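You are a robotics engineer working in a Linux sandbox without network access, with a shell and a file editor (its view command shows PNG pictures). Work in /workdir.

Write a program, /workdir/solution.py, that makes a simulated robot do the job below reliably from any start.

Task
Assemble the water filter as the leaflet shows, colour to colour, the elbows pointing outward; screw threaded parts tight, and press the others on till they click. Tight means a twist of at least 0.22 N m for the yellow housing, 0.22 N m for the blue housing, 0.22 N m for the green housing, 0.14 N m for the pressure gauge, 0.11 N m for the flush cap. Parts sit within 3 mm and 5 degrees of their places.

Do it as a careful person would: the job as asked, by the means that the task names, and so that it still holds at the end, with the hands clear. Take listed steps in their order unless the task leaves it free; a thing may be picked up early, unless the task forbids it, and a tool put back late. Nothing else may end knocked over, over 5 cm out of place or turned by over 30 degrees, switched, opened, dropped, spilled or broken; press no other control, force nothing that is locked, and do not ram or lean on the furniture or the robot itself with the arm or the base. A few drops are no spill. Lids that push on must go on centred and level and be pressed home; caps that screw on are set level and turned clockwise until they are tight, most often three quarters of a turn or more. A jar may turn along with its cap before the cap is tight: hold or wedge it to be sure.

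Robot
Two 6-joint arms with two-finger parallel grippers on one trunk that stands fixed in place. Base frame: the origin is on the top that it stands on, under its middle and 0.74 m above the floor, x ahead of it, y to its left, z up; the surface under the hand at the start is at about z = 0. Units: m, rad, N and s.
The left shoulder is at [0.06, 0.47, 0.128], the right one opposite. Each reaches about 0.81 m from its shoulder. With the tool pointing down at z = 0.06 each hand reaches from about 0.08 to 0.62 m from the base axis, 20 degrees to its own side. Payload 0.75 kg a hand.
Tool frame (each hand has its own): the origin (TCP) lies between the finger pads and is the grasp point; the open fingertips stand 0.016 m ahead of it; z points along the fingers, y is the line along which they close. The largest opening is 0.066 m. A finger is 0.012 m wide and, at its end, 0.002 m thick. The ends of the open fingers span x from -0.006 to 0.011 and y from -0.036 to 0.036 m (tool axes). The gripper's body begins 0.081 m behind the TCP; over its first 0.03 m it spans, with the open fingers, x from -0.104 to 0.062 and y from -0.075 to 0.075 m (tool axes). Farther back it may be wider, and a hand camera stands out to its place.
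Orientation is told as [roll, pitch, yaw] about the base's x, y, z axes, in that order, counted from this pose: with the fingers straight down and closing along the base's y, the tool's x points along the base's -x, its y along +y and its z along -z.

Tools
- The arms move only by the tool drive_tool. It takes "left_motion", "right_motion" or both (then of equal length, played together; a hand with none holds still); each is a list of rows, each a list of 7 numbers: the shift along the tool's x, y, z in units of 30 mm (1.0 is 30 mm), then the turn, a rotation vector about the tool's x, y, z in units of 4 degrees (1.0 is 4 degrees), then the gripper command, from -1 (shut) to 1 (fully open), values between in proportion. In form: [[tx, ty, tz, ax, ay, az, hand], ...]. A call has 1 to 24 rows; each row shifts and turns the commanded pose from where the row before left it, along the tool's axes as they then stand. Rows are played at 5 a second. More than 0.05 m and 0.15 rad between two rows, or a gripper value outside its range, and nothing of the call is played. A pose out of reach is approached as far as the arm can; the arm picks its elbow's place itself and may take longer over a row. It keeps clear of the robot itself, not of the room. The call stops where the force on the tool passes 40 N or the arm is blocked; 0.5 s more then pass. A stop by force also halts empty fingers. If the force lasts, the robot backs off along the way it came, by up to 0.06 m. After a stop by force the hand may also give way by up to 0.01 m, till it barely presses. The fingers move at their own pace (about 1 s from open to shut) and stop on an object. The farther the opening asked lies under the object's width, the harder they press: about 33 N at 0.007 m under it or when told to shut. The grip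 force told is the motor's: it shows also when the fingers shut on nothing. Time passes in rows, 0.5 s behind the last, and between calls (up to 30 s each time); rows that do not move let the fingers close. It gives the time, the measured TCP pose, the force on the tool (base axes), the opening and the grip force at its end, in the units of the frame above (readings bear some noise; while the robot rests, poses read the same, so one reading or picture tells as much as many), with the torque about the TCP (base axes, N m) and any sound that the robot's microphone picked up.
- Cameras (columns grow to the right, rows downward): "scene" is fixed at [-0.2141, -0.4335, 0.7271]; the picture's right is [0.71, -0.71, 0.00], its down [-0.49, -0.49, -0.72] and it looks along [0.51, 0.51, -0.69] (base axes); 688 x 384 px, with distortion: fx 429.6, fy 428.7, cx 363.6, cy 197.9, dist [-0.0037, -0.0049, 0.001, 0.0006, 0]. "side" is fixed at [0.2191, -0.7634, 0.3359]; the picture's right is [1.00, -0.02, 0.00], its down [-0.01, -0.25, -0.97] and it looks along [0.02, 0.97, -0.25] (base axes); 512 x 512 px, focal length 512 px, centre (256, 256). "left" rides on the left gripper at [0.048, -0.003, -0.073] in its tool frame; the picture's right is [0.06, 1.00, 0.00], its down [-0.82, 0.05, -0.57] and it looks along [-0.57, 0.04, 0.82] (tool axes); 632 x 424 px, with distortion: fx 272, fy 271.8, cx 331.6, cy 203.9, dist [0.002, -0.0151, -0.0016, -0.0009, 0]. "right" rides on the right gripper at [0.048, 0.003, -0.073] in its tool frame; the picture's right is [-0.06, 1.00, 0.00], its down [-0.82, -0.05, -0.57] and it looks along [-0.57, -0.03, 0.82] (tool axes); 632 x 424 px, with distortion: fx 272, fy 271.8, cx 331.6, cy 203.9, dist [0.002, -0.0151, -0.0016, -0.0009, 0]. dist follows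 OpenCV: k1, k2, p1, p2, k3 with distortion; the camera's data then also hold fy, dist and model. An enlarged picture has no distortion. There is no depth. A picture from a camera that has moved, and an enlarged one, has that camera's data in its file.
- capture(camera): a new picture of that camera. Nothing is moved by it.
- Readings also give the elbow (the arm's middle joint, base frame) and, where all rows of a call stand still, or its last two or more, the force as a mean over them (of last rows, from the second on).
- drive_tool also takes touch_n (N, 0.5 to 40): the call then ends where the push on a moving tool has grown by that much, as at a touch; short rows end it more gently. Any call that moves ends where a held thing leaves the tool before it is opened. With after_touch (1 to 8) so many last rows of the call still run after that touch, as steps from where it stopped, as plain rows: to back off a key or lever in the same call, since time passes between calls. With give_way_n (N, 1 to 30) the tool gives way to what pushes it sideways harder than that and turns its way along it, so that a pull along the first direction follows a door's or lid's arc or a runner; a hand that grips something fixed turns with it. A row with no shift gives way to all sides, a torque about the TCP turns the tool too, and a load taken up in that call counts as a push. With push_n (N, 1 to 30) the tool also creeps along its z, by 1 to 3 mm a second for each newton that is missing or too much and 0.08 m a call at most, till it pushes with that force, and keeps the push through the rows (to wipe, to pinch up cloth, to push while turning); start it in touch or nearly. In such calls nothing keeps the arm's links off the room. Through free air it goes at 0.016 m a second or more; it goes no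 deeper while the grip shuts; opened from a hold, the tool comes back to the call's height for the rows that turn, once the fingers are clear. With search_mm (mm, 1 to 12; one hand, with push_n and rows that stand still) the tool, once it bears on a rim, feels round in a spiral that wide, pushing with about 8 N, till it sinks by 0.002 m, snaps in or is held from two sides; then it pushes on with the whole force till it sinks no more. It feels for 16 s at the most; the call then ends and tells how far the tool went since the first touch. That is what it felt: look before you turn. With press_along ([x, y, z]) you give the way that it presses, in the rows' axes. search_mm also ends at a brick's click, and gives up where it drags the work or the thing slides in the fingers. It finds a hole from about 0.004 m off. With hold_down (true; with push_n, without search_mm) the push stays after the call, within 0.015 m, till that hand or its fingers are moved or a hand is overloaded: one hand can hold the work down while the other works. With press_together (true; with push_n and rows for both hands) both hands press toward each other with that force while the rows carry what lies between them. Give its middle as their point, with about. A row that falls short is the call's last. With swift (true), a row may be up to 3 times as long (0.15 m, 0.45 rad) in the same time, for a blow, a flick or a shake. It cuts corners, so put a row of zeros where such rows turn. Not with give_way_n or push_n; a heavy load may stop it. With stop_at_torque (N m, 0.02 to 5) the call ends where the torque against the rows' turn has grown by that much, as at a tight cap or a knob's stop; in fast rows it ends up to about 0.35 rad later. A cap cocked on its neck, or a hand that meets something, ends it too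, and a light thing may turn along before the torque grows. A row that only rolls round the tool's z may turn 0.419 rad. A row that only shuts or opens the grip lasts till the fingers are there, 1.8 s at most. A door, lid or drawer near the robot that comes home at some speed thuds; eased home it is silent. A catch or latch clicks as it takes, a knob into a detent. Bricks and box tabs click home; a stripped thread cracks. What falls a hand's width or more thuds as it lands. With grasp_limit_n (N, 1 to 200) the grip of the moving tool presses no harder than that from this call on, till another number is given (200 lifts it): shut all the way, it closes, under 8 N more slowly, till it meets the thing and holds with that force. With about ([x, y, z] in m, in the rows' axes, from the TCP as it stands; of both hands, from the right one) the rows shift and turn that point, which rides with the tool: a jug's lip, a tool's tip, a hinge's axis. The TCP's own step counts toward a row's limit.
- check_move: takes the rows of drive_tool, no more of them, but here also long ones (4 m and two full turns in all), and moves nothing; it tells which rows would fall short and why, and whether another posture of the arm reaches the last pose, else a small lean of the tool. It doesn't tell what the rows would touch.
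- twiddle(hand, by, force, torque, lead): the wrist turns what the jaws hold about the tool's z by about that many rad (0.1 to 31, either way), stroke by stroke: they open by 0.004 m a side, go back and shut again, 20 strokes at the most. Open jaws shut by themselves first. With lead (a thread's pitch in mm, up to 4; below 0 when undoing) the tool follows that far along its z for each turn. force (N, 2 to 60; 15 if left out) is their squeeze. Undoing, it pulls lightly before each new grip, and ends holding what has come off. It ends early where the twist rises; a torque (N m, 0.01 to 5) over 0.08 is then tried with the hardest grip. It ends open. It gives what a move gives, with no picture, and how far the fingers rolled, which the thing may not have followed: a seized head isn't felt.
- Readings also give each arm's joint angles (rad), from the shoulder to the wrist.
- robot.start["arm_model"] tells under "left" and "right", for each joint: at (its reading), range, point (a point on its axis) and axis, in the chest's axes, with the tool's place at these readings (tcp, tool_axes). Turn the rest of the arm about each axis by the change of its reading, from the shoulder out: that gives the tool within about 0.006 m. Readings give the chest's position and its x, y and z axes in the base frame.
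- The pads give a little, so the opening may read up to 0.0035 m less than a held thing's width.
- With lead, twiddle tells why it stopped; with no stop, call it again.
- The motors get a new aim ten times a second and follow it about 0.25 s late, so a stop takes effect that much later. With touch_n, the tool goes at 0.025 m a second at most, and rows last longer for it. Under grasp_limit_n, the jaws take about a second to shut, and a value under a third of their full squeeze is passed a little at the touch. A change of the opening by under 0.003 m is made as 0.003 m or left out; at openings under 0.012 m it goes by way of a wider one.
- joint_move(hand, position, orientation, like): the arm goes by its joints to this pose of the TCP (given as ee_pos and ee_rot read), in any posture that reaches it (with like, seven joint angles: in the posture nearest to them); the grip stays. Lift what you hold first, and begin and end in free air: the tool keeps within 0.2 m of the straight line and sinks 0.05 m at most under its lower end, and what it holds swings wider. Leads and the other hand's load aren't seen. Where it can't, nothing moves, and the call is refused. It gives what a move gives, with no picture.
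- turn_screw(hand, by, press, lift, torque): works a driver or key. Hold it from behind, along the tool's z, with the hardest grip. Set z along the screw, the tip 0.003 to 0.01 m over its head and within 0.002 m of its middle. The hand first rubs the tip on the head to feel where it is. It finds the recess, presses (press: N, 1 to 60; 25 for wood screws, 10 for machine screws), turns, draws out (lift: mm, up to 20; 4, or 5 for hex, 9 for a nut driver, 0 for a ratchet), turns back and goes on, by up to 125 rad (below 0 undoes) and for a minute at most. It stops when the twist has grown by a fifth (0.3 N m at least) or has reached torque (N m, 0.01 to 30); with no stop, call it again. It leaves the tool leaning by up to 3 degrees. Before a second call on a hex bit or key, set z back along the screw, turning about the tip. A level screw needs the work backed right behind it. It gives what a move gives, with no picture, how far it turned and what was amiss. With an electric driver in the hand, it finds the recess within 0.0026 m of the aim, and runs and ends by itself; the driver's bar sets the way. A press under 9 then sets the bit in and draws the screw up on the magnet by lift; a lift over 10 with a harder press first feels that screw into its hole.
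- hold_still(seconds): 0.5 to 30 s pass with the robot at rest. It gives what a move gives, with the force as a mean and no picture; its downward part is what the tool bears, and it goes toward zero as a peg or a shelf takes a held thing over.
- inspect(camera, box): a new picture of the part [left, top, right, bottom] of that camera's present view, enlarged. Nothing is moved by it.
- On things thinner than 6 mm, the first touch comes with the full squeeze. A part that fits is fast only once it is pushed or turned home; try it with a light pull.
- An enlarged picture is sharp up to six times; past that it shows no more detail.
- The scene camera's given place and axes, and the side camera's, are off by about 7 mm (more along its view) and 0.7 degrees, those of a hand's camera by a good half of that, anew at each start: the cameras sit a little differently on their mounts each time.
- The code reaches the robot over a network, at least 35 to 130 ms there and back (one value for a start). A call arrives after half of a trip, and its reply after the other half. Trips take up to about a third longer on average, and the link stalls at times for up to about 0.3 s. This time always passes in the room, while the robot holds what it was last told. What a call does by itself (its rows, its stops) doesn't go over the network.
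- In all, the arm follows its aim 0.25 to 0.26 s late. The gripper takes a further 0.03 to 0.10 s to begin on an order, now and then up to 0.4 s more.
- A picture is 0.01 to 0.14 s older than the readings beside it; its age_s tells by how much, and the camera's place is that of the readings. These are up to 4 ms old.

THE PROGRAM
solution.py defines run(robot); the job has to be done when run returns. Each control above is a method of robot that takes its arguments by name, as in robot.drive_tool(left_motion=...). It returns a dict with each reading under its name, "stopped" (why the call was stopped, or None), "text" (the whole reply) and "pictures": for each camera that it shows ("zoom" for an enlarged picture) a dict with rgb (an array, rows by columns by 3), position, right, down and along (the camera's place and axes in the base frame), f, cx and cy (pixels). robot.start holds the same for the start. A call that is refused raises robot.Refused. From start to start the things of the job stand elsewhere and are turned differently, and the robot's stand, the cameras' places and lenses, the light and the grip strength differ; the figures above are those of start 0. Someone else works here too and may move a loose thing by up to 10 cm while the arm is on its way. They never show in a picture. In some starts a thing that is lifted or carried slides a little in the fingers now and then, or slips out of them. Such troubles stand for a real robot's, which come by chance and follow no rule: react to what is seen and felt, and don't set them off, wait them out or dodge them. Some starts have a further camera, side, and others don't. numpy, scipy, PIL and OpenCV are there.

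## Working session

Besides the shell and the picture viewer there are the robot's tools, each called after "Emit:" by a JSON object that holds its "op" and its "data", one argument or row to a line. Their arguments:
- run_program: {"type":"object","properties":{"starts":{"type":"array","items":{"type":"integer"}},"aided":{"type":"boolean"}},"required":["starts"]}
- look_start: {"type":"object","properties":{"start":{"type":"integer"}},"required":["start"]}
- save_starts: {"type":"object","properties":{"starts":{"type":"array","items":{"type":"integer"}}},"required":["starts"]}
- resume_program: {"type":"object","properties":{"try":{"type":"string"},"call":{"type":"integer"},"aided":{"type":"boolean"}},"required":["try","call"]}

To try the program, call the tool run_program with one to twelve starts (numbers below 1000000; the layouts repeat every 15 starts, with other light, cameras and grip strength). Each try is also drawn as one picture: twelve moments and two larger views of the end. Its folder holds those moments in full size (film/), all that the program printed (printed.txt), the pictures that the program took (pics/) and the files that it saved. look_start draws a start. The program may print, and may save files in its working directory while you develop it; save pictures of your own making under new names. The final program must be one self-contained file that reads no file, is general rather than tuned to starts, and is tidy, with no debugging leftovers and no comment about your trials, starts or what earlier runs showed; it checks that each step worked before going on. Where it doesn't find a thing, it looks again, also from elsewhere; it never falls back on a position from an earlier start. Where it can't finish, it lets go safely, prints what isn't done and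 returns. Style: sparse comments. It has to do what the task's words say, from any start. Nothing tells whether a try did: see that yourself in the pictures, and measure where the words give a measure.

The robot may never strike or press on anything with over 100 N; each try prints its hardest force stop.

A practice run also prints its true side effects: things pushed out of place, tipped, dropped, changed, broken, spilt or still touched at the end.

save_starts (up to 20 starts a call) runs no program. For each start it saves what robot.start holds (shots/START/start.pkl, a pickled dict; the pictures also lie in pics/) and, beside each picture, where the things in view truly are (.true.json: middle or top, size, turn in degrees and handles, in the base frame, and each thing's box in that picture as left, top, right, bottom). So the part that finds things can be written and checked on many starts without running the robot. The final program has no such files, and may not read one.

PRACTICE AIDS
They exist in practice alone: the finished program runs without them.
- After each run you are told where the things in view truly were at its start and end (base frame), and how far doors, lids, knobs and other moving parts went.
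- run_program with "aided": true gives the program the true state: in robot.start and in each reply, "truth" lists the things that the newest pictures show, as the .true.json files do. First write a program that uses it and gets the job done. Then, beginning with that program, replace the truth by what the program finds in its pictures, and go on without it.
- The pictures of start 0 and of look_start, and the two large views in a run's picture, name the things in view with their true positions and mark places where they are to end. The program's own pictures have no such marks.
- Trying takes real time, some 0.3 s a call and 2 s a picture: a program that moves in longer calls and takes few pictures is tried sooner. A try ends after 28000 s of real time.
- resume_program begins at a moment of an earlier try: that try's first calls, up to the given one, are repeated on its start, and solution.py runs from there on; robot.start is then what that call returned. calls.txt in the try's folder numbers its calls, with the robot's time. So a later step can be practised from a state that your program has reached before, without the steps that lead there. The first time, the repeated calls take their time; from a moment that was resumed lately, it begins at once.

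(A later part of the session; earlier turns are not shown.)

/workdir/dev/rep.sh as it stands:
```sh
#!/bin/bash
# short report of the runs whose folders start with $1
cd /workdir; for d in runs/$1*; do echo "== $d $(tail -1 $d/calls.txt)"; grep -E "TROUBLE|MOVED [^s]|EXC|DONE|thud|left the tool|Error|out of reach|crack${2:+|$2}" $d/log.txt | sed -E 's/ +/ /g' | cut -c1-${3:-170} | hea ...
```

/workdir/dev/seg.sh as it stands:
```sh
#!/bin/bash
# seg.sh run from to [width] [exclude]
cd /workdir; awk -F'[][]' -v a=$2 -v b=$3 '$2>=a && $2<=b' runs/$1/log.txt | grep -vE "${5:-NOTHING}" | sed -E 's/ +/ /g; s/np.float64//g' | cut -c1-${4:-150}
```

Emit:
{"op": "run_program", "data": {
  "starts": [53,60,64,65,66,67,68,69,70,71,72,73],
  "aided": true
}}

```text
start 53: the program ran to its end; ended at 1830 s after 1127 calls; force stops 0; side effects: none; picture: runs/081_start53/film.png
truly, at the start (base frame, m): seal ring middle [0.422, 0.083, 0.029], turned -94.0 degrees; seal ring middle [0.415, -0.005, 0.029], turned -94.0 degrees; seal ring middle [0.409, -0.092, 0.029], turned -94.0 degrees; yellow cartridge middle [0.39, 0.348, 0.05], turned -54.0 degrees; yellow housing middle [0.449, -0.277, 0.063], turned -111.0 degrees; vent cap middle [0.196, -0.196, 0.009], turned -91.0 degrees; blue cartridge middle [0.435, 0.418, 0.05], turned -114.0 degrees; blue housing middle [0.409, -0.193, 0.063], turned -79.0 degrees; vent cap middle [0.191, -0.155, 0.009], turned -111.0 degrees; green cartridge middle [0.444, 0.162, 0.05], turned -84.0 degrees; green housing middle [0.321, -0.217, 0.063], turned -85.0 degrees; vent cap middle [0.244, -0.198, 0.009], turned -75.0 degrees; orange elbow middle [0.324, 0.252, 0.019], turned -177.0 degrees; teal elbow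 middle [0.458, 0.253, 0.019], turned -23.0 degrees; tap grip middle [0.138, 0.156, 0.015], turned 24.0 degrees; pressure gauge middle [0.15, 0.347, 0.016], turned -99.0 degrees
truly, at the end (base frame, m): seal ring middle [0.311, 0.132, 0.038], turned -146.0 degrees; seal ring middle [0.311, 0.041, 0.038], turned -153.0 degrees; seal ring middle [0.311, -0.051, 0.038], turned -33.0 degrees; yellow cartridge middle [0.311, 0.132, 0.086], turned -70.0 degrees; yellow housing middle [0.311, 0.132, 0.103], turned 117.0 degrees; vent cap middle [0.311, -0.052, 0.165], turned -91.0 degrees; blue cartridge middle [0.311, 0.04, 0.086], turned -174.0 degrees; blue housing middle [0.311, 0.04, 0.103], turned 132.0 degrees; vent cap middle [0.311, 0.132, 0.165], turned -55.0 degrees; green cartridge middle [0.311, -0.052, 0.086], turned -144.0 degrees; green housing middle [0.311, -0.052, 0.103], turned 80.0 degrees; vent cap middle [0.311, 0.04, 0.165], turned -44.0 degrees; orange elbow middle [0.239, 0.17, 0.055], turned -89.0 degrees; teal elbow middle [0.239, -0.09, 0.055], turned -91.0 degrees; tap grip middle [0.239, 0.102, 0.051], turned 91.0 degrees; pressure gauge middle [0.239, 0.04, 0.052], turned -14.0 degrees
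pressure gauge: it is not where it was
The filter is assembled.

start 60: the program ran to its end; ended at 2314 s after 1343 calls; force stops 0; side effects: none; picture: runs/081_start60/film.png
truly, at the start (base frame, m): seal ring middle [0.322, 0.096, 0.029], turned -92.0 degrees; seal ring middle [0.318, 0.008, 0.029], turned -92.0 degrees; seal ring middle [0.315, -0.08, 0.029], turned -92.0 degrees; yellow cartridge middle [0.307, 0.317, 0.05], turned -81.0 degrees; yellow housing middle [0.441, -0.24, 0.063], turned -72.0 degrees; vent cap middle [0.102, -0.147, 0.009], turned -88.0 degrees; blue cartridge middle [0.285, 0.393, 0.05], turned -59.0 degrees; blue housing middle [0.333, -0.197, 0.063], turned -58.0 degrees; vent cap middle [0.169, -0.155, 0.009], turned -122.0 degrees; green cartridge middle [0.348, 0.255, 0.05], turned -99.0 degrees; green housing middle [0.239, -0.239, 0.063], turned -88.0 degrees; vent cap middle [0.109, -0.245, 0.009], turned -108.0 degrees; orange elbow middle [0.29, 0.249, 0.019], turned -155.0 degrees; teal elbow middle [0.128, 0.314, 0.019], turned 6.0 degrees; tap grip middle [0.189, 0.277, 0.015], turned -37.0 degrees; pressure gauge middle [0.04, 0.329, 0.016], turned -70.0 degrees
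truly, at the end (base frame, m): seal ring middle [0.213, 0.132, 0.038], turned -155.0 degrees; seal ring middle [0.212, 0.039, 0.038], turned -171.0 degrees; seal ring middle [0.212, -0.053, 0.038], turned -21.0 degrees; yellow cartridge middle [0.212, 0.131, 0.086], turned -96.0 degrees; yellow housing middle [0.212, 0.131, 0.103], turned 6.0 degrees; vent cap middle [0.212, 0.039, 0.165], turned -104.0 degrees; blue cartridge middle [0.212, 0.039, 0.086], turned -120.0 degrees; blue housing middle [0.212, 0.039, 0.103], turned 121.0 degrees; vent cap middle [0.212, 0.131, 0.165], turned -137.0 degrees; green cartridge middle [0.212, -0.053, 0.086], turned -130.0 degrees; green housing middle [0.212, -0.053, 0.103], turned 73.0 degrees; vent cap middle [0.212, -0.053, 0.165], turned -110.0 degrees; orange elbow middle [0.29, 0.249, 0.019], turned -155.0 degrees; teal elbow middle [0.128, 0.314, 0.019], turned 6.0 degrees; tap grip middle [0.189, 0.277, 0.015], turned -37.0 degrees; pressure gauge middle [-0.05, 0.304, 0.016], turned -72.0 degrees
pressure gauge: it is not where it was
pressure gauge: it was not found
pressure gauge: it is not where it was
pressure gauge: it was not found
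pressure gauge: it was not found
pressure gauge: it is not where it was
Not done: pressure gauge, tap grip, orange elbow, teal elbow

start 64: the program ran to its end; ended at 2246 s after 1330 calls; force stops 0; side effects: none; picture: runs/081_start64/film.png
truly, at the start (base frame, m): seal ring middle [0.445, 0.124, 0.029], turned -93.0 degrees; seal ring middle [0.44, 0.036, 0.029], turned -93.0 degrees; seal ring middle [0.436, -0.052, 0.029], turned -93.0 degrees; yellow cartridge middle [0.516, 0.308, 0.05], turned -56.0 degrees; yellow housing middle [0.413, -0.29, 0.063], turned -59.0 degrees; vent cap middle [0.178, -0.155, 0.009], turned -88.0 degrees; blue cartridge middle [0.382, 0.419, 0.05], turned -112.0 degrees; blue housing middle [0.435, -0.158, 0.063], turned -64.0 degrees; vent cap middle [0.207, -0.216, 0.009], turned -75.0 degrees; green cartridge middle [0.403, 0.246, 0.05], turned -118.0 degrees; green housing middle [0.311, -0.192, 0.063], turned -85.0 degrees; vent cap middle [0.149, -0.273, 0.009], turned -57.0 degrees; orange elbow middle [0.337, 0.238, 0.019], turned 174.0 degrees; teal elbow middle [0.273, 0.341, 0.019], turned -7.0 degrees; tap grip middle [0.209, 0.29, 0.015], turned 27.0 degrees; pressure gauge middle [0.144, 0.337, 0.016], turned -117.0 degrees
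truly, at the end (base frame, m): seal ring middle [0.312, 0.133, 0.038], turned -139.0 degrees; seal ring middle [0.313, 0.041, 0.038], turned -154.0 degrees; seal ring middle [0.312, -0.051, 0.038], turned -36.0 degrees; yellow cartridge middle [0.312, 0.133, 0.086], turned -86.0 degrees; yellow housing middle [0.312, 0.133, 0.103], turned 173.0 degrees; vent cap middle [0.31, 0.128, 0.17], turned -37.0 degrees; blue cartridge middle [0.312, 0.041, 0.086], turned -158.0 degrees; blue housing middle [0.312, 0.041, 0.103], turned 147.0 degrees; vent cap middle [0.312, 0.041, 0.165], turned -75.0 degrees; green cartridge middle [0.312, -0.051, 0.086], turned -177.0 degrees; green housing middle [0.312, -0.051, 0.103], turned 78.0 degrees; vent cap middle [0.312, -0.051, 0.165], turned -57.0 degrees; orange elbow middle [0.24, 0.171, 0.055], turned -89.0 degrees; teal elbow middle [0.24, -0.089, 0.055], turned -91.0 degrees; tap grip middle [0.24, 0.103, 0.051], turned 91.0 degrees; pressure gauge middle [0.24, 0.041, 0.052], turned -57.0 degrees
pressure gauge: it is not where it was
pressure gauge: it does not go on
The filter is assembled.

start 65: the program ran to its end; ended at 1577 s after 982 calls; force stops 0; side effects: none; picture: runs/081_start65/film.png
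truly, at the start (base frame, m): seal ring middle [0.415, 0.117, 0.029], turned -88.0 degrees; seal ring middle [0.417, 0.029, 0.029], turned -88.0 degrees; seal ring middle [0.42, -0.059, 0.029], turned -88.0 degrees; yellow cartridge middle [0.425, 0.337, 0.05], turned -86.0 degrees; yellow housing middle [0.499, -0.182, 0.063], turned -95.0 degrees; vent cap middle [0.139, -0.113, 0.009], turned -117.0 degrees; blue cartridge middle [0.31, 0.397, 0.05], turned -74.0 degrees; blue housing middle [0.41, -0.219, 0.063], turned -107.0 degrees; vent cap middle [0.324, -0.239, 0.009], turned -59.0 degrees; green cartridge middle [0.421, 0.244, 0.05], turned -66.0 degrees; green housing middle [0.313, -0.175, 0.063], turned -112.0 degrees; vent cap middle [0.181, -0.253, 0.009], turned -55.0 degrees; orange elbow middle [0.316, 0.299, 0.019], turned -176.0 degrees; teal elbow middle [0.199, 0.328, 0.019], turned 18.0 degrees; tap grip middle [0.344, 0.241, 0.015], turned 7.0 degrees; pressure gauge middle [0.158, 0.221, 0.016], turned -63.0 degrees
truly, at the end (base frame, m): seal ring middle [0.312, 0.133, 0.038], turned -156.0 degrees; seal ring middle [0.312, 0.041, 0.038], turned -155.0 degrees; seal ring middle [0.312, -0.051, 0.038], turned -25.0 degrees; yellow cartridge middle [0.312, 0.133, 0.087], turned -130.0 degrees; yellow housing middle [0.312, 0.133, 0.103], turned 125.0 degrees; vent cap middle [0.312, 0.133, 0.165], turned -86.0 degrees; blue cartridge middle [0.312, 0.041, 0.087], turned -117.0 degrees; blue housing middle [0.312, 0.041, 0.103], turned 94.0 degrees; vent cap middle [0.312, 0.041, 0.165], turned -45.0 degrees; green cartridge middle [0.311, -0.051, 0.086], turned -126.0 degrees; green housing middle [0.311, -0.051, 0.103], turned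 55.0 degrees; vent cap middle [0.311, -0.051, 0.165], turned -55.0 degrees; orange elbow middle [0.24, 0.171, 0.055], turned -89.0 degrees; teal elbow middle [0.239, -0.089, 0.055], turned -91.0 degrees; tap grip middle [0.24, 0.103, 0.051], turned 90.0 degrees; pressure gauge middle [0.24, 0.041, 0.052], turned 53.0 degrees
vent cap on the blue housing: it is not where it was
The filter is assembled.

start 66: the program ran to its end; ended at 2101 s after 1393 calls; force stops 1, the hardest at 40 N; side effects: none; picture: runs/081_start66/film.png
truly, at the start (base frame, m): seal ring middle [0.422, 0.154, 0.029], turned -77.0 degrees; seal ring middle [0.442, 0.068, 0.029], turned -77.0 degrees; seal ring middle [0.461, -0.018, 0.029], turned -77.0 degrees; yellow cartridge middle [0.403, 0.361, 0.05], turned -109.0 degrees; yellow housing middle [0.545, -0.158, 0.063], turned -74.0 degrees; vent cap middle [0.154, -0.083, 0.009], turned -65.0 degrees; blue cartridge middle [0.264, 0.342, 0.05], turned -124.0 degrees; blue housing middle [0.454, -0.214, 0.063], turned -113.0 degrees; vent cap middle [0.368, -0.246, 0.009], turned -98.0 degrees; green cartridge middle [0.484, 0.233, 0.05], turned -83.0 degrees; green housing middle [0.337, -0.183, 0.063], turned -62.0 degrees; vent cap middle [0.24, -0.167, 0.009], turned -70.0 degrees; orange elbow middle [0.307, 0.28, 0.019], turned -157.0 degrees; teal elbow middle [0.413, 0.257, 0.019], turned 25.0 degrees; tap grip middle [0.16, 0.16, 0.015], turned 11.0 degrees; pressure gauge middle [0.131, 0.238, 0.016], turned -120.0 degrees
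truly, at the end (base frame, m): seal ring middle [0.312, 0.132, 0.038], turned -141.0 degrees; seal ring middle [0.312, 0.04, 0.038], turned -151.0 degrees; seal ring middle [0.313, -0.051, 0.038], turned -26.0 degrees; yellow cartridge middle [0.312, 0.132, 0.087], turned -154.0 degrees; yellow housing middle [0.312, 0.132, 0.103], turned 129.0 degrees; vent cap middle [0.312, 0.132, 0.165], turned -49.0 degrees; blue cartridge middle [0.312, 0.04, 0.086], turned -154.0 degrees; blue housing middle [0.312, 0.04, 0.103], turned 110.0 degrees; vent cap middle [0.312, -0.052, 0.165], turned -55.0 degrees; green cartridge middle [0.312, -0.052, 0.086], turned -158.0 degrees; green housing middle [0.312, -0.052, 0.103], turned 85.0 degrees; vent cap middle [0.312, 0.04, 0.165], turned -49.0 degrees; orange elbow middle [0.24, 0.17, 0.055], turned -89.0 degrees; teal elbow middle [0.24, -0.09, 0.055], turned -91.0 degrees; tap grip middle [0.24, 0.102, 0.051], turned 91.0 degrees; pressure gauge middle [0.24, 0.04, 0.052], turned 0.0 degrees
yellow housing: the fingers missed it
vent cap on the blue housing: it does not click
vent cap on the blue housing: the hand was stopped
The filter is assembled.

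start 67: the program ran to its end; ended at 1545 s after 1025 calls; force stops 0; side effects: none; picture: runs/081_start67/film.png
truly, at the start (base frame, m): seal ring middle [0.442, 0.184, 0.029], turned -85.0 degrees; seal ring middle [0.449, 0.096, 0.029], turned -85.0 degrees; seal ring middle [0.456, 0.009, 0.029], turned -85.0 degrees; yellow cartridge middle [0.384, 0.266, 0.05], turned -100.0 degrees; yellow housing middle [0.409, -0.278, 0.063], turned -113.0 degrees; vent cap middle [0.161, -0.107, 0.009], turned -109.0 degrees; blue cartridge middle [0.501, 0.378, 0.05], turned -117.0 degrees; blue housing middle [0.483, -0.098, 0.063], turned -79.0 degrees; vent cap middle [0.179, -0.238, 0.009], turned -94.0 degrees; green cartridge middle [0.456, 0.267, 0.05], turned -74.0 degrees; green housing middle [0.35, -0.172, 0.063], turned -111.0 degrees; vent cap middle [0.304, -0.31, 0.009], turned -127.0 degrees; orange elbow middle [0.32, 0.277, 0.019], turned 165.0 degrees; teal elbow middle [0.324, 0.355, 0.019], turned -9.0 degrees; tap grip middle [0.218, 0.266, 0.015], turned 10.0 degrees; pressure gauge middle [0.106, 0.29, 0.016], turned -117.0 degrees
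truly, at the end (base frame, m): seal ring middle [0.311, 0.132, 0.038], turned -146.0 degrees; seal ring middle [0.31, -0.053, 0.038], turned -139.0 degrees; seal ring middle [0.311, 0.04, 0.038], turned -152.0 degrees; yellow cartridge middle [0.312, 0.132, 0.086], turned -142.0 degrees; yellow housing middle [0.312, 0.132, 0.103], turned 132.0 degrees; vent cap middle [0.312, 0.132, 0.165], turned -78.0 degrees; blue cartridge middle [0.312, 0.04, 0.086], turned -161.0 degrees; blue housing middle [0.312, 0.04, 0.103], turned 100.0 degrees; vent cap middle [0.312, 0.04, 0.165], turned -93.0 degrees; green cartridge middle [0.311, -0.052, 0.086], turned -132.0 degrees; green housing middle [0.311, -0.052, 0.103], turned 52.0 degrees; vent cap middle [0.311, -0.052, 0.165], turned -96.0 degrees; orange elbow middle [0.24, 0.17, 0.055], turned -90.0 degrees; teal elbow middle [0.239, -0.09, 0.055], turned -91.0 degrees; tap grip middle [0.24, 0.102, 0.051], turned 90.0 degrees; pressure gauge middle [0.24, 0.04, 0.052], turned -30.0 degrees
teal elbow: it is not where it was
The filter is assembled.

start 68: the program ran to its end; ended at 1606 s after 1022 calls; force stops 0; side effects: none; picture: runs/081_start68/film.png
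truly, at the start (base frame, m): seal ring middle [0.422, 0.083, 0.029], turned -94.0 degrees; seal ring middle [0.415, -0.005, 0.029], turned -94.0 degrees; seal ring middle [0.409, -0.092, 0.029], turned -94.0 degrees; yellow cartridge middle [0.39, 0.348, 0.05], turned -54.0 degrees; yellow housing middle [0.449, -0.277, 0.063], turned -111.0 degrees; vent cap middle [0.196, -0.196, 0.009], turned -91.0 degrees; blue cartridge middle [0.435, 0.418, 0.05], turned -114.0 degrees; blue housing middle [0.409, -0.193, 0.063], turned -79.0 degrees; vent cap middle [0.191, -0.155, 0.009], turned -111.0 degrees; green cartridge middle [0.444, 0.162, 0.05], turned -84.0 degrees; green housing middle [0.321, -0.217, 0.063], turned -85.0 degrees; vent cap middle [0.244, -0.198, 0.009], turned -75.0 degrees; orange elbow middle [0.324, 0.252, 0.019], turned -177.0 degrees; teal elbow middle [0.458, 0.253, 0.019], turned -23.0 degrees; tap grip middle [0.138, 0.156, 0.015], turned 24.0 degrees; pressure gauge middle [0.15, 0.347, 0.016], turned -99.0 degrees
truly, at the end (base frame, m): seal ring middle [0.311, 0.132, 0.038], turned -148.0 degrees; seal ring middle [0.312, 0.04, 0.038], turned -154.0 degrees; seal ring middle [0.312, -0.051, 0.038], turned -35.0 degrees; yellow cartridge middle [0.312, 0.132, 0.086], turned -69.0 degrees; yellow housing middle [0.312, 0.132, 0.103], turned 104.0 degrees; vent cap middle [0.312, -0.052, 0.165], turned -91.0 degrees; blue cartridge middle [0.312, 0.04, 0.086], turned -174.0 degrees; blue housing middle [0.312, 0.04, 0.103], turned 130.0 degrees; vent cap middle [0.312, 0.132, 0.165], turned -54.0 degrees; green cartridge middle [0.312, -0.052, 0.086], turned -144.0 degrees; green housing middle [0.312, -0.052, 0.103], turned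 78.0 degrees; vent cap middle [0.312, 0.04, 0.165], turned -45.0 degrees; orange elbow middle [0.24, 0.17, 0.055], turned -89.0 degrees; teal elbow middle [0.24, -0.09, 0.055], turned -90.0 degrees; tap grip middle [0.24, 0.102, 0.051], turned 92.0 degrees; pressure gauge middle [0.24, 0.04, 0.052], turned -157.0 degrees
The filter is assembled.

start 69: the program ran to its end; ended at 1674 s after 1095 calls; force stops 0; side effects: none; picture: runs/081_start69/film.png
truly, at the start (base frame, m): seal ring middle [0.469, 0.162, 0.029], turned -97.0 degrees; seal ring middle [0.459, 0.074, 0.029], turned -97.0 degrees; seal ring middle [0.449, -0.013, 0.029], turned -97.0 degrees; yellow cartridge middle [0.433, 0.334, 0.05], turned -84.0 degrees; yellow housing middle [0.41, -0.27, 0.063], turned -71.0 degrees; vent cap middle [0.137, -0.116, 0.009], turned -97.0 degrees; blue cartridge middle [0.523, 0.296, 0.05], turned -95.0 degrees; blue housing middle [0.423, -0.12, 0.063], turned -73.0 degrees; vent cap middle [0.262, -0.245, 0.009], turned -114.0 degrees; green cartridge middle [0.402, 0.262, 0.05], turned -98.0 degrees; green housing middle [0.324, -0.21, 0.063], turned -106.0 degrees; vent cap middle [0.212, -0.286, 0.009], turned -60.0 degrees; orange elbow middle [0.331, 0.255, 0.019], turned -173.0 degrees; teal elbow middle [0.354, 0.352, 0.019], turned -14.0 degrees; tap grip middle [0.136, 0.164, 0.015], turned -12.0 degrees; pressure gauge middle [0.177, 0.255, 0.016], turned -67.0 degrees
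truly, at the end (base frame, m): seal ring middle [0.311, -0.052, 0.038], turned -139.0 degrees; seal ring middle [0.312, 0.133, 0.038], turned -137.0 degrees; seal ring middle [0.313, 0.041, 0.038], turned -156.0 degrees; yellow cartridge middle [0.312, 0.132, 0.086], turned -115.0 degrees; yellow housing middle [0.312, 0.132, 0.103], turned 145.0 degrees; vent cap middle [0.312, 0.132, 0.165], turned -67.0 degrees; blue cartridge middle [0.312, 0.04, 0.086], turned -140.0 degrees; blue housing middle [0.312, 0.04, 0.103], turned 105.0 degrees; vent cap middle [0.312, 0.04, 0.165], turned -98.0 degrees; green cartridge middle [0.312, -0.052, 0.087], turned -152.0 degrees; green housing middle [0.312, -0.052, 0.103], turned 57.0 degrees; vent cap middle [0.312, -0.052, 0.165], turned -45.0 degrees; orange elbow middle [0.24, 0.17, 0.055], turned -91.0 degrees; teal elbow middle [0.24, -0.09, 0.055], turned -91.0 degrees; tap grip middle [0.24, 0.102, 0.051], turned 91.0 degrees; pressure gauge middle [0.24, 0.04, 0.052], turned 35.0 degrees
teal elbow: it is not where it was
The filter is assembled.

start 70: the program ran to its end; ended at 1504 s after 984 calls; force stops 0; side effects: none; picture: runs/081_start70/film.png
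truly, at the start (base frame, m): seal ring middle [0.433, 0.15, 0.029], turned -97.0 degrees; seal ring middle [0.422, 0.063, 0.029], turned -97.0 degrees; seal ring middle [0.412, -0.025, 0.029], turned -97.0 degrees; yellow cartridge middle [0.464, 0.27, 0.05], turned -82.0 degrees; yellow housing middle [0.452, -0.29, 0.063], turned -73.0 degrees; vent cap middle [0.131, -0.096, 0.009], turned -127.0 degrees; blue cartridge middle [0.412, 0.405, 0.05], turned -122.0 degrees; blue housing middle [0.411, -0.2, 0.063], turned -108.0 degrees; vent cap middle [0.287, -0.232, 0.009], turned -113.0 degrees; green cartridge middle [0.387, 0.237, 0.05], turned -90.0 degrees; green housing middle [0.306, -0.173, 0.063], turned -83.0 degrees; vent cap middle [0.128, -0.303, 0.009], turned -87.0 degrees; orange elbow middle [0.32, 0.239, 0.019], turned -176.0 degrees; teal elbow middle [0.318, 0.344, 0.019], turned -19.0 degrees; tap grip middle [0.158, 0.273, 0.015], turned -27.0 degrees; pressure gauge middle [0.232, 0.326, 0.016], turned -91.0 degrees
truly, at the end (base frame, m): seal ring middle [0.312, 0.132, 0.038], turned -140.0 degrees; seal ring middle [0.312, 0.041, 0.038], turned -155.0 degrees; seal ring middle [0.311, -0.052, 0.038], turned -24.0 degrees; yellow cartridge middle [0.312, 0.132, 0.086], turned -111.0 degrees; yellow housing middle [0.312, 0.132, 0.103], turned 144.0 degrees; vent cap middle [0.312, 0.132, 0.165], turned -97.0 degrees; blue cartridge middle [0.312, 0.04, 0.086], turned -166.0 degrees; blue housing middle [0.312, 0.04, 0.103], turned 103.0 degrees; vent cap middle [0.312, 0.04, 0.165], turned -97.0 degrees; green cartridge middle [0.312, -0.052, 0.086], turned -150.0 degrees; green housing middle [0.312, -0.052, 0.103], turned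 82.0 degrees; vent cap middle [0.312, -0.052, 0.165], turned -87.0 degrees; orange elbow middle [0.24, 0.17, 0.055], turned -89.0 degrees; teal elbow middle [0.24, -0.09, 0.055], turned -90.0 degrees; tap grip middle [0.24, 0.102, 0.051], turned 90.0 degrees; pressure gauge middle [0.24, 0.04, 0.052], turned -4.0 degrees
The filter is assembled.

start 71: the program ran to its end; ended at 1931 s after 1220 calls; force stops 0; side effects: none; picture: runs/081_start71/film.png
truly, at the start (base frame, m): seal ring middle [0.417, 0.123, 0.029], turned -76.0 degrees; seal ring middle [0.438, 0.037, 0.029], turned -76.0 degrees; seal ring middle [0.459, -0.048, 0.029], turned -76.0 degrees; yellow cartridge middle [0.504, 0.203, 0.05], turned -103.0 degrees; yellow housing middle [0.51, -0.256, 0.063], turned -69.0 degrees; vent cap middle [0.297, -0.182, 0.009], turned -77.0 degrees; blue cartridge middle [0.48, 0.348, 0.05], turned -106.0 degrees; blue housing middle [0.463, -0.146, 0.063], turned -63.0 degrees; vent cap middle [0.289, -0.236, 0.009], turned -114.0 degrees; green cartridge middle [0.444, 0.224, 0.05], turned -72.0 degrees; green housing middle [0.37, -0.222, 0.063], turned -118.0 degrees; vent cap middle [0.204, -0.166, 0.009], turned -70.0 degrees; orange elbow middle [0.357, 0.248, 0.019], turned -151.0 degrees; teal elbow middle [0.376, 0.367, 0.019], turned 9.0 degrees; tap grip middle [0.218, 0.286, 0.015], turned -31.0 degrees; pressure gauge middle [0.111, 0.269, 0.016], turned -75.0 degrees
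truly, at the end (base frame, m): seal ring middle [0.311, 0.133, 0.038], turned -138.0 degrees; seal ring middle [0.312, 0.041, 0.038], turned -151.0 degrees; seal ring middle [0.312, -0.052, 0.038], turned -32.0 degrees; yellow cartridge middle [0.312, 0.132, 0.086], turned -161.0 degrees; yellow housing middle [0.312, 0.132, 0.103], turned 161.0 degrees; vent cap middle [0.312, 0.132, 0.165], turned -33.0 degrees; blue cartridge middle [0.312, 0.04, 0.086], turned -150.0 degrees; blue housing middle [0.312, 0.04, 0.103], turned 162.0 degrees; vent cap middle [0.312, -0.052, 0.165], turned -99.0 degrees; green cartridge middle [0.312, -0.052, 0.086], turned -116.0 degrees; green housing middle [0.312, -0.052, 0.103], turned 55.0 degrees; vent cap middle [0.312, 0.04, 0.165], turned -65.0 degrees; orange elbow middle [0.239, 0.17, 0.055], turned -88.0 degrees; teal elbow middle [0.24, -0.09, 0.055], turned -91.0 degrees; tap grip middle [0.24, 0.102, 0.051], turned 91.0 degrees; pressure gauge middle [0.24, 0.04, 0.052], turned 42.0 degrees
yellow cartridge: it is not where it was
green housing: the hand does not get there
The filter is assembled.

start 72: the program ran to its end; ended at 1907 s after 1173 calls; force stops 0; side effects: none; picture: runs/081_start72/film.png
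truly, at the start (base frame, m): seal ring middle [0.407, 0.108, 0.029], turned -84.0 degrees; seal ring middle [0.416, 0.02, 0.029], turned -84.0 degrees; seal ring middle [0.425, -0.068, 0.029], turned -84.0 degrees; yellow cartridge middle [0.387, 0.294, 0.05], turned -90.0 degrees; yellow housing middle [0.501, -0.281, 0.063], turned -108.0 degrees; vent cap middle [0.113, -0.05, 0.009], turned -96.0 degrees; blue cartridge middle [0.45, 0.347, 0.05], turned -78.0 degrees; blue housing middle [0.409, -0.157, 0.063], turned -79.0 degrees; vent cap middle [0.199, -0.168, 0.009], turned -110.0 degrees; green cartridge middle [0.442, 0.234, 0.05], turned -120.0 degrees; green housing middle [0.31, -0.216, 0.063], turned -112.0 degrees; vent cap middle [0.148, -0.158, 0.009], turned -81.0 degrees; orange elbow middle [0.264, 0.307, 0.019], turned -178.0 degrees; teal elbow middle [0.301, 0.383, 0.019], turned -7.0 degrees; tap grip middle [0.32, 0.244, 0.015], turned 16.0 degrees; pressure gauge middle [0.141, 0.196, 0.016], turned -112.0 degrees
truly, at the end (base frame, m): seal ring middle [0.312, 0.135, 0.038], turned -141.0 degrees; seal ring middle [0.31, 0.043, 0.038], turned -156.0 degrees; seal ring middle [0.308, -0.049, 0.038], turned -38.0 degrees; yellow cartridge middle [0.311, 0.134, 0.086], turned -89.0 degrees; yellow housing middle [0.311, 0.134, 0.103], turned 106.0 degrees; vent cap middle [0.311, 0.134, 0.165], turned -66.0 degrees; blue cartridge middle [0.31, 0.042, 0.086], turned -122.0 degrees; blue housing middle [0.31, 0.042, 0.103], turned 111.0 degrees; vent cap middle [0.31, 0.042, 0.165], turned -134.0 degrees; green cartridge middle [0.309, -0.05, 0.086], turned -180.0 degrees; green housing middle [0.309, -0.05, 0.103], turned -84.0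 degrees; vent cap middle [0.309, -0.05, 0.165], turned -96.0 degrees; orange elbow middle [0.24, 0.173, 0.055], turned -90.0 degrees; teal elbow middle [0.236, -0.087, 0.055], turned -91.0 degrees; tap grip middle [0.239, 0.105, 0.051], turned 90.0 degrees; pressure gauge middle [0.238, 0.043, 0.052], turned -16.0 degrees
pressure gauge: it is not where it was
The filter is assembled.

start 73: the program ran to its end; ended at 1671 s after 1028 calls; force stops 0; side effects: none; picture: runs/081_start73/film.png
truly, at the start (base frame, m): seal ring middle [0.421, 0.099, 0.029], turned -82.0 degrees; seal ring middle [0.434, 0.012, 0.029], turned -82.0 degrees; seal ring middle [0.446, -0.075, 0.029], turned -82.0 degrees; yellow cartridge middle [0.333, 0.393, 0.05], turned -97.0 degrees; yellow housing middle [0.548, -0.145, 0.063], turned -52.0 degrees; vent cap middle [0.138, -0.09, 0.009], turned -77.0 degrees; blue cartridge middle [0.261, 0.336, 0.05], turned -122.0 degrees; blue housing middle [0.42, -0.178, 0.063], turned -98.0 degrees; vent cap middle [0.146, -0.15, 0.009], turned -59.0 degrees; green cartridge middle [0.401, 0.24, 0.05], turned -76.0 degrees; green housing middle [0.332, -0.225, 0.063], turned -98.0 degrees; vent cap middle [0.318, -0.16, 0.009], turned -101.0 degrees; orange elbow middle [0.415, 0.172, 0.019], turned -161.0 degrees; teal elbow middle [0.398, 0.335, 0.019], turned 6.0 degrees; tap grip middle [0.161, 0.165, 0.015], turned 12.0 degrees; pressure gauge middle [0.124, 0.26, 0.016], turned -73.0 degrees
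truly, at the end (base frame, m): seal ring middle [0.311, 0.133, 0.038], turned -138.0 degrees; seal ring middle [0.313, 0.042, 0.038], turned -156.0 degrees; seal ring middle [0.311, -0.05, 0.038], turned -31.0 degrees; yellow cartridge middle [0.311, 0.133, 0.086], turned -157.0 degrees; yellow housing middle [0.311, 0.133, 0.103], turned -165.0 degrees; vent cap middle [0.311, 0.133, 0.165], turned -48.0 degrees; blue cartridge middle [0.312, 0.041, 0.086], turned -152.0 degrees; blue housing middle [0.312, 0.041, 0.103], turned 113.0 degrees; vent cap middle [0.312, -0.051, 0.165], turned -75.0 degrees; green cartridge middle [0.312, -0.051, 0.086], turned -136.0 degrees; green housing middle [0.312, -0.051, 0.103], turned 67.0 degrees; vent cap middle [0.312, 0.041, 0.165], turned -86.0 degrees; orange elbow middle [0.239, 0.171, 0.055], turned -91.0 degrees; teal elbow middle [0.24, -0.089, 0.055], turned -90.0 degrees; tap grip middle [0.24, 0.103, 0.051], turned 91.0 degrees; pressure gauge middle [0.24, 0.041, 0.052], turned 44.0 degrees
orange elbow: it does not point the right way
The filter is assembled.
```

```bash
cd /workdir; dev/rep.sh 081 | grep -v "DONE 17"; grep -n "STEP vent cap on the [yb]" runs/081_start64/log.txt
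```

```text
== runs/081_start53 1127 1829.9 s drive_tool
[731] MOVED pressure gauge [0.118, 0.308, 0.016] 0 by 50.45 hand 68.89
[732] MOVED pressure gauge [0.114, 0.304, 0.016] 0 by 5.66 hand 73.16
[732] TROUBLE pressure gauge it is not where it was [([0.114, 0.304, 0.016], -97.0, 0)]
[733] MOVED pressure gauge [0.1, 0.287, 0.016] 0 by 22.02 hand 90.61
== runs/081_start60 1343 2314.3 s drive_tool
[725] MOVED pressure gauge [-0.041, 0.306, 0.016] 0 by 84.2 hand 102.56
[726] MOVED pressure gauge [-0.05, 0.304, 0.016] 0 by 9.22 hand 110.54
[726] TROUBLE pressure gauge it is not where it was [([-0.05, 0.304, 0.016], -72.0, 0)]
[837] TROUBLE pressure gauge it was not found [([-0.05, 0.304, 0.016], -72.0, 0)]
[965] TROUBLE pressure gauge it is not where it was [([-0.05, 0.304, 0.016], -72.0, 0)]
[1079] TROUBLE pressure gauge it was not found [([-0.05, 0.304, 0.016], -72.0, 0)]
[1194] TROUBLE pressure gauge it was not found [([-0.05, 0.304, 0.016], -72.0, 0)]
[1340] TROUBLE pressure gauge it is not where it was [([-0.05, 0.304, 0.016], -72.0, 0)]
[1340] DONE 13
== runs/081_start64 1330 2246.3 s drive_tool
[716] MOVED pressure gauge [0.098, 0.306, 0.016] 0 by 55.47 hand 83.18
[717] TROUBLE pressure gauge it is not where it was [([0.098, 0.306, 0.016], -117.0, 0)]
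[718] MOVED pressure gauge [0.075, 0.29, 0.016] 0 by 28.02 hand 106.32
[934] TROUBLE pressure gauge it does not go on [([0.24, 0.04, 0.065], -78.0, 7)]
== runs/081_start65 982 1576.6 s drive_tool
[223] MOVED green cartridge [0.158, -0.046, 0.158] 4 by 406.77 hand 47.08
[224] MOVED green cartridge [0.158, -0.042, 0.05] 1 by 108.07 hand 46.74
[229] MOVED green cartridge [0.161, -0.048, 0.052] 8 by 4.58 hand 45.27
[231] MOVED green cartridge [0.158, -0.041, 0.05] 1 by 7.87 hand 48.41
[494] MOVED vent cap [0.365, -0.198, 0.009] 0 by 57.98 hand 71.95
[495] TROUBLE vent cap on the blue housing it is not where it was [([0.367, -0.195, 0.009], -56.0, 0)]
[496] MOVED vent cap [0.383, -0.179, 0.009] 0 by 22.63 hand 95.19
== runs/081_start66 1393 2101.0 s drive_tool
[315] TROUBLE yellow housing the fingers missed it [([0.548, -0.158, 0.063], -73.0, 0)]
[649] TROUBLE vent cap on the blue housing it does not click [([0.312, 0.04, 0.166], -54.0, 0)]
[752] TROUBLE vent cap on the blue housing the hand was stopped [([0.312, 0.041, 0.182], -23.0, 1)]
== runs/081_start67 1025 1545.1 s drive_tool
[546] MOVED teal elbow [0.375, 0.331, 0.019] 0 by 56.36 hand 129.37
[548] MOVED teal elbow [0.387, 0.326, 0.019] 0 by 12.08 hand 141.09
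[894] TROUBLE teal elbow it is not where it was [([0.387, 0.326, 0.019], -11.0, 0)]
== runs/081_start68 1022 1606.0 s drive_tool
== runs/081_start69 1095 1673.5 s drive_tool
[954] MOVED teal elbow [0.345, 0.323, 0.019] 0 by 30.36 hand 62.12
[955] MOVED teal elbow [0.34, 0.306, 0.019] 0 by 17.72 hand 72.6
[955] TROUBLE teal elbow it is not where it was [([0.34, 0.306, 0.019], -18.0, 0)]
[956] MOVED teal elbow [0.331, 0.279, 0.019] 0 by 28.46 hand 93.55
== runs/081_start70 984 1504.2 s drive_tool
== runs/081_start71 1220 1930.5 s drive_tool
[157] TROUBLE yellow cartridge it is not where it was [([0.504, 0.203, 0.05], -103.0, 0)]
[520] TROUBLE green housing the hand does not get there [([0.305, -0.064, 0.21], 65.0, 3)]
== runs/081_start72 1173 1907.2 s drive_tool
[693] MOVED pressure gauge [0.138, 0.142, 0.016] 0 by 54.08 hand 69.89
[694] TROUBLE pressure gauge it is not where it was [([0.138, 0.142, 0.016], -112.0, 0)]
== runs/081_start73 1028 1671.4 s drive_tool
[844] TROUBLE orange elbow it does not point the right way [([0.24, 0.159, 0.056], 100.0, 0)]
305:[461] STEP vent cap on the yellow housing
340:[502] STEP vent cap on the blue housing
```

```bash
cd /workdir && dev/seg.sh 081_start64 461 502 170; echo ---- 66; dev/seg.sh 081_start66 300 316 150;  dev/seg.sh 081_start66 610 650 150
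```

```text
[461] seated [-0.25 -0.75 0.65 0. -0. -0. ] 108 0.82 [([0.312, -0.051, 0.103], 78.0, 0)]
[461] END green housing [([0.312, -0.051, 0.103], 78.0, 0)]
[461] saved
[461] STEP vent cap on the yellow housing
[461] direct 0.84 [((0.0), 'left', 0), ((0.2), 'left', 0.15), ((0.78), 'left', 0.3), ((1.74), 'left', 0.45)]
[461] plan 0.84 2.0 left 0.3 0.0 [317.67 128.79 154.43] 0.0
[465] see [-2.49 3.93 -1.03 -0. 0. 0. ] 70 0.97
[469] see [ 0.32 -0.07 -0.68 -0. -0. 0. ] 72 1.0
[470] lower [-0.26 0.57 -5.71] [ 2.44 13.92 -9.54 -6.89 6.62 -2.12]
[471] lower [-0.47 0.86 -3.99] [ 0.15 8.69 -5.41 1.55 5.94 2.27]
[472] lower [-0.8 0.84 -3.57] [-1.94 4.58 1.09 9.93 0.49 -2.35]
[473] lower [ 0.84 0.18 -1.57] [-0.89 0.58 4.34 -1.77 -5.27 1.85]
[474] see [-0.05 -0.73 0.02 0. -0. 0. ] 68 0.99
[475] lower [ 0.6 0.27 -1.21] [-1.2 5.11 -6.72 0.96 5.64 -2.14]
[475] at grip [ 0.6 0.27 -1.21]
[476] shut 16.6 [-1.83 0. -1.77 0. -5.85 0. ]
[478] in hand [ 0.12 0. 0.29 -2.56 -0.11 0. ] 52 0.74 52 51
[480] in hand [-0.07 0.03 0.16 -1.19 -0.08 0. ] 49 0.7 49 50
[480] fix [-0.13 -0.51 -0.02 0.12 -0.23 -0. ] 96 0.88
[482] in hand [-0.04 0.03 0.1 -0.45 -0.04 0. ] 53 0.76 53 53
[482] fix [ 0.19 -0.47 -0.02 -0.13 -0.18 -0. ] 80 0.84
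[483] lower [ 0.23 -0.53 3.21] [-2.33 -5.82 -1.91 5.56 -1.49 1.16]
[484] lower [0.34 0.16 0.61] [ 1.72 -0.76 -0.77 -5.52 0.54 1.74]
[485] touch [ 0.46 -0.56 6.22] [ 0.5 -0.8 2.8] [([0.312, 0.133, 0.172], -73.0, 1)]
[486] probe [ 0.21 -0.42 0.7 ] [ 3.09 -3.89 4.87] [([0.312, 0.133, 0.166], -73.0, 1)]
[487] push 4 0.0 0 [ 0.34 -0.84 -1.49] [-2.92 4.35 8.1 ] [([0.312, 0.132, 0.166], -73.0, 1)]
[488] push 9 0.0 0 [ 0.29 -0.72 -1.53] [-0.97 2.4 12.59] [([0.312, 0.132, 0.166], -73.0, 1)]
[489] push 14 0.0 0 [ 0.29 -0.4 -1.64] [-0.01 1.01 16.96] [([0.312, 0.133, 0.166], -73.0, 1)]
[490] push 19 0.0 0 [ 0.15 -0.09 -1.76] [ 1.88 -0.53 20.43] [([0.312, 0.133, 0.166], -73.0, 1)]
[491] drive_tool heard: snap
[491] push 24 0.0 0 [ 0.1 0.29 -4.03] [ 4.16 -3.39 22.6 ] snap [([0.312, 0.133, 0.165], -72.0, 1)]
[493] drive_tool heard: pop
[495] seated [-0.93 -1.27 7.45 -0. 0. -0. ] 21 0.29 [([0.31, 0.128, 0.17], -40.0, 31)]
[497] seated [-1.1 -1.13 8.23 -0. 0. -0. ] 20 0.28 [([0.31, 0.128, 0.17], -40.0, 31)]
[499] seated [ 0.44 -0.57 3.72 -0. -0. 0. ] 23 0.32 [([0.31, 0.128, 0.17], -40.0, 31)]
[502] seated [-0.05 -0.4 10.01 0. 0. 0. ] 48 0.67 [([0.31, 0.128, 0.17], -40.0, 31)]
[502] END vent cap on the yellow housing [([0.31, 0.128, 0.17], -40.0, 31)]
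[502] saved
[502] STEP vent cap on the blue housing
[502] direct 0.82 [((0.0), 'left', 0), ((0.2), 'left', 0.15), ((0.78), 'right', 0.3), ((0.78), 'left', 0.3)]
[502] plan 0.82 2.0 right 0.3 0.0 [316.75 36.79 154.43] 0.0
---- 66
[300] drive_tool heard: snap
[300] push 14 0.0 0 [ 0.11 0.38 -1.75] [ 0.91 0.13 17. ] snap [([0.312, -0.052, 0.086], -158.0, 1)]
[304] seated [ 0.34 0.14 0.21 0. 0. -0. ] 130 0.5 [([0.312, -0.052, 0.086], -158.0, 1)]
[304] END green cartridge [([0.312, -0.052, 0.086], -158.0, 1)]
[304] saved
[304] STEP yellow housing
[304] direct 147.11 [(0.1, 'left', 0), (9.1, 'left', 0.15), (36.1, 'left', 0.3), (81.1, 'left', 0.45)]
[304] plan 2.2 2.0 right 0.0 0.0 [120. 0. 0.] 0.0
[306] see [ 1.72 0.51 0.9 0. -0. -0. ] 111 0.84
[307] lower [ 1.04 0.74 -0.86] [-0.42 5.47 -6.99 1.38 -0.12 -0.06]
[308] see [ 6.07 -6.9 0.52 0. 0. -0. ] 62 0.47
[309] lower [2.42 0.53 3.24] [ 0.65 4.56 -18.28 -5.84 4.74 4.5 ]
[310] lower [ 1.7 -1.22 3.48] [-3.46 -4.28 -2.91 0.3 -1.1 -4.65]
[311] lower [-0.28 1.19 -0.23] [ 0.63 -0.47 1.84 3.76 -3.49 -0.65]
[314] at grip [ -0.38 -3.82 -13.8 ]
[315] shut 7.0 [14.09 0. 13.02 0. 82.98 0. ]
[315] TROUBLE yellow housing the fingers missed it [([0.548, -0.158, 0.063], -73.0, 0)]
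[611] in hand [-0.11 0.37 0.14 0.17 0.36 -0. ] 45 0.64 45 46
[613] in hand [ 0.01 -0.06 0.08 0.4 0.75 0. ] 48 0.69 48 48
[613] fix [ 0.54 0.04 0.01 -0.35 -0.04 -0.01] 98 0.82
[615] in hand [-0.01 -0.02 0.03 -0.21 0.59 0. ] 51 0.73 51 52
[615] fix [ 0.14 -0.17 -0.03 0.38 0.11 -0. ] 85 0.86
[616] lower [ 1.63 -0.88 4.07] [ -3.77 -10.69 6.94 1.39 -7.53 -3.39]
[617] lower [-0.64 0.94 1.51] [ 0.55 2.28 -8.75 3.11 5.23 -2.1 ]
[618] lower [ 0.52 -0.35 2.41] [-1.7 -1.69 -4.76 1.69 4.14 -3.95]
[619] lower [-0.11 1.06 0.92] [-0.02 2.63 -7.15 2.65 2.36 -0.5 ]
[620] lower [-0.95 -0.5 -2.76] [ 2.71 -2.46 12.83 -4.23 -7.21 3.88]
[621] lower [-1.65 -0.8 -0.6 ] [ 1.1 -6.56 12.99 2.31 -5.51 1.08]
[622] touch [0.23 0.06 7.77] [ 8.3 15.8 3.7] [([0.312, 0.04, 0.173], -67.0, 1)]
[623] probe [-0.1 -0.53 3.49] [ 5.52 10.87 7.76] [([0.312, 0.039, 0.169], -66.0, 7)]
[624] push 4 0.0 0 [ 0.1 -0.32 -1.38] [-2.46 -6.41 2.01] [([0.312, 0.04, 0.166], -66.0, 7)]
[625] push 9 0.0 0 [ 0.03 -0.43 -1.62] [-0.68 -4.11 8.01] [([0.312, 0.04, 0.166], -66.0, 6)]
[626] push 14 0.0 0 [-0.01 -0.59 -2.27] [ 1.91 0.89 13.25] [([0.312, 0.04, 0.166], -65.0, 6)]
[627] push 19 0.0 0 [-0.39 -0.75 -3.03] [ 0.96 -0.02 15.59] [([0.312, 0.04, 0.165], -64.0, 6)]
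[628] push 24 0.0 0 [-1.23 -2.17 -6.48] [ 5.07 6.49 21.61] [([0.312, 0.04, 0.165], -61.0, 5)]
[629] push 28 0.0 0 [-1.18 -2.33 -6.65] [11.13 17.88 32.74] [([0.312, 0.04, 0.165], -60.0, 5)]
[633] seated [ 0.18 0.04 1.82 0. -0. 0. ] 69 0.96 [([0.312, 0.04, 0.166], -56.0, 0)]
[635] lower [ 0.86 -1.09 -4.47] [-2.48 -0.57 15.04 0.75 -8.56 -0.85]
[636] lower [-0.43 0.35 3.21] [ 3.33 1.37 -12.94 -6.39 9.69 3.11]
[637] lower [-1.65 0.68 1.96] [ 2.49 1.09 -8.49 1.64 7.34 2.51]
[638] lower [ 0.25 -0.91 0.97] [-2.46 -2.11 0.3 3.67 2.64 -1.39]
[639] push 4 0.0 0 [-0.97 1.32 1.16] [ -5.23 -10.42 4.62] [([0.312, 0.041, 0.166], -57.0, 1)]
[640] push 8 0.0 0 [-2.14 0.66 0.5 ] [ 0.16 0.54 14.66] [([0.312, 0.04, 0.166], -57.0, 5)]
[641] push 12 0.0 0 [-2.06 -0.18 -0.01] [-3.03 -5.47 15.16] [([0.312, 0.04, 0.165], -57.0, 6)]
[642] push 16 0.0 0 [-1.9 -0.39 -0.1 ] [-2.46 -4.3 20.39] [([0.312, 0.04, 0.165], -56.0, 7)]
[643] push 20 0.0 0 [-1.65 -0.49 -0.12] [ -6.32 -11.3 19.49] [([0.312, 0.04, 0.165], -56.0, 6)]
[644] push 24 0.0 0 [-1.68 -0.57 -0.1 ] [ 0.25 1.58 28.72] [([0.312, 0.04, 0.165], -56.0, 6)]
[645] push 28 0.0 0 [-1.72 -0.46 0.21] [ -6.92 -11.78 26.41] [([0.312, 0.04, 0.165], -56.0, 7)]
[646] push 32 0.0 0 [-1.76 -0.53 0.14] [ -6.03 -10.94 28.93] [([0.312, 0.04, 0.165], -56.0, 7)]
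[649] TROUBLE vent cap on the blue housing it does not click [([0.312, 0.04, 0.166], -54.0, 0)]
```

```bash
cd /workdir && grep -l "heard: .*pop" runs/0[5-8]*/log.txt | tr '\n' ' '; echo; dev/seg.sh 081_start71 150 158 130; grep -E "found yellow cart|stray yellow" runs/081_start71/log.txt | head -4; dev/seg.sh 081_start71 505 521 200;  dev/seg.sh 081_start73 775 845 130 "lower|fix"; cat > dev/mont.py <<'E'
import cv2, numpy as np, glob, sys
ims=[]
for a in sys.argv[2:]:
    r,n=a.split(':'); im=cv2.imread(sorted(glob.glob('/workdir/runs/%s/v%04d_*.png'%(r,int(n))))[0])[0:380,130:530].copy(); cv2.putText(im,a,(4,14),0,.5,(255,255,255),1); ims.append(im)
while len(ims)%4 and len(ims)>4: ims.append(0*ims[0])
cv2.imwrite('/workdir/pics/%s.png'%sys.argv[1],np.vstack([np.hstack(ims[i:i+4]) for i in range(0,len(ims),4)]))
E
```

```text
runs/050_start19/log.txt runs/052_start21/log.txt runs/054_start21/log.txt runs/055_start21/log.txt runs/081_start64/log.txt runs/081_start66/log.txt 
[150] lower [ 0.48 -0.22 -0.64] [-0.99 3.07 -3.04 -0.15 3.71 -3.69]
[152] MOVED seal ring [0.312, -0.052, 0.038] 0 by 19.03 hand 41.95
[154] seated [ 0.8 0.24 -0.6 1.82 -4.09 -0. ] 71 0.68 [([0.312, -0.052, 0.038], -32.0, 0)]
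[154] END seal ring on the green neck [([0.312, -0.052, 0.038], -32.0, 0)]
[154] saved
[154] STEP yellow cartridge
[154] direct 0.0 [((0.0), 'left', 0), ((2.25), 'left', 0.15), ((9.0), 'left', 0.3), ((20.25), 'right', 0.45)]
[154] plan 0.0 2.0 left 0 0.0 [312.97 129.48 34.8 ] 0.0
[157] see [ 0.53 0.89 -1.1 0. -0. 0. ] 68 0.23
[157] TROUBLE yellow cartridge it is not where it was [([0.504, 0.203, 0.05], -103.0, 0)]
[86] found yellow cartridge 0.83 [504. 200.   0.]
[208] stray yellow cartridge 0.83 [504. 200.   0.]
[208] stray yellow cartridge 0.34 [ 718. -506.    0.]
[208] stray yellow cartridge 0.3 [542.  26.   0.]
[506] see [-0.81 0.8 -0.49 0. 0. -0. ] 100 0.76
[507] lower [ 1.36 -3.77 2.36] [ -8.21 -9.75 5.18 -2.73 -0.74 -13.14]
[508] lower [-0.35 1.08 1.42] [ 2.45 -3.08 -0.72 0.48 -0.74 3.64]
[509] see [-0.49 0.05 -0.05 0. 0. -0. ] 82 0.62
[510] lower [ 0.21 -0.44 0.38] [-0.8 0.07 -1.43 -0.81 2.5 -5.08]
[511] at grip [-0.32 0.83 1.07]
[512] shut 52.2 [-0.06 0. -1.17 -0. 0.77 -0. ]
[514] in hand [-0.24 0.29 0.4 -1.04 0.08 -0. ] 79 0.6 79 84
[520] TROUBLE green housing the hand does not get there [([0.305, -0.064, 0.21], 65.0, 3)]
[775] seated [ 0.03 0.23 1.43 0. 0. 19.78] 68 0.47 [([0.24, 0.103, 0.052], 90.0, 0)]
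[778] push 4 0.0 0 [-0.79 -0.33 -0.14] [-0.38 1.26 11.35] [([0.24, 0.103, 0.052], 90.0, 2)]
[779] push 8 0.0 0 [-2.33 -0.92 -0.51] [ 0.31 -0.19 15.04] [([0.239, 0.103, 0.052], 91.0, 4)]
[780] drive_tool heard: snap
[780] push 12 0.0 0 [-1.14 -0.29 -1.19] [ 0.9 -1.59 19.69] snap [([0.239, 0.103, 0.051], 91.0, 1)]
[784] seated [ 0.04 -0.07 -0.45 -0. 0. 20.99] 66 0.46 [([0.24, 0.103, 0.051], 91.0, 0)]
[784] END tap grip [([0.24, 0.103, 0.051], 91.0, 0)]
[784] saved
[784] STEP orange elbow
[784] direct 2.97 [((0.92), 'left', 0.3), ((1.72), 'left', 0.45), ((2.39), 'left', 0.15), ((2.48), 'left', 0.45)]
[787] plan 2.97 2.0 left 0.15 0.0 [238.37 163.3 35.38] 0.0
[789] see [ -2.68 -0.09 -0.24 0. -0. 219.43] 70 0.38
[791] see [ 1.1 -0.9 -1.86 -0. -0. 153.33] 81 0.45
[793] at grip [ 0.65 0.1 -0.35]
[794] shut 19.4 [ 1.07 0. -0.22 0. 3.63 -1.31]
[796] in hand [ -0.59 0.08 0.27 0.54 -7.85 -16.87] 62 0.36 62 66
[798] in hand [-0.19 0.05 -0.41 -1.35 -6.71 36.99] 40 0.23 40 44
[800] in hand [-0.13 0.24 0.08 -5.81 -0.68 9.17] 39 0.23 39 42
[803] touch [ 0.13 -0.29 9.48] [ 0.5 -2. 3. ] [([0.243, 0.16, 0.064], 119.0, 1)]
[804] probe [-0.2 0.08 2.89] [ 1.31 -3.18 4.15] [([0.242, 0.16, 0.058], 119.0, 1)]
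[808] seated [ -0.09 0.02 -0.18 -0. 0. 140.86] 42 0.23 [([0.242, 0.16, 0.056], 119.0, 0)]
[815] seated [ 0.12 0.01 0.39 -0. 0. 72.48] 43 0.23 [([0.242, 0.159, 0.056], 113.0, 0)]
[823] seated [ 0.47 0.17 -0.29 -0. 0. 88.4 ] 47 0.26 [([0.242, 0.159, 0.056], 111.0, 0)]
[830] seated [ 0. -0.03 0.57 -0. 0. 123.7 ] 44 0.24 [([0.241, 0.159, 0.056], 110.0, 0)]
[838] seated [ 0.05 -0.02 1.12 -0. 0. 120.23] 44 0.24 [([0.241, 0.159, 0.056], 104.0, 0)]
[844] TROUBLE orange elbow it does not point the right way [([0.24, 0.159, 0.056], 100.0, 0)]
```

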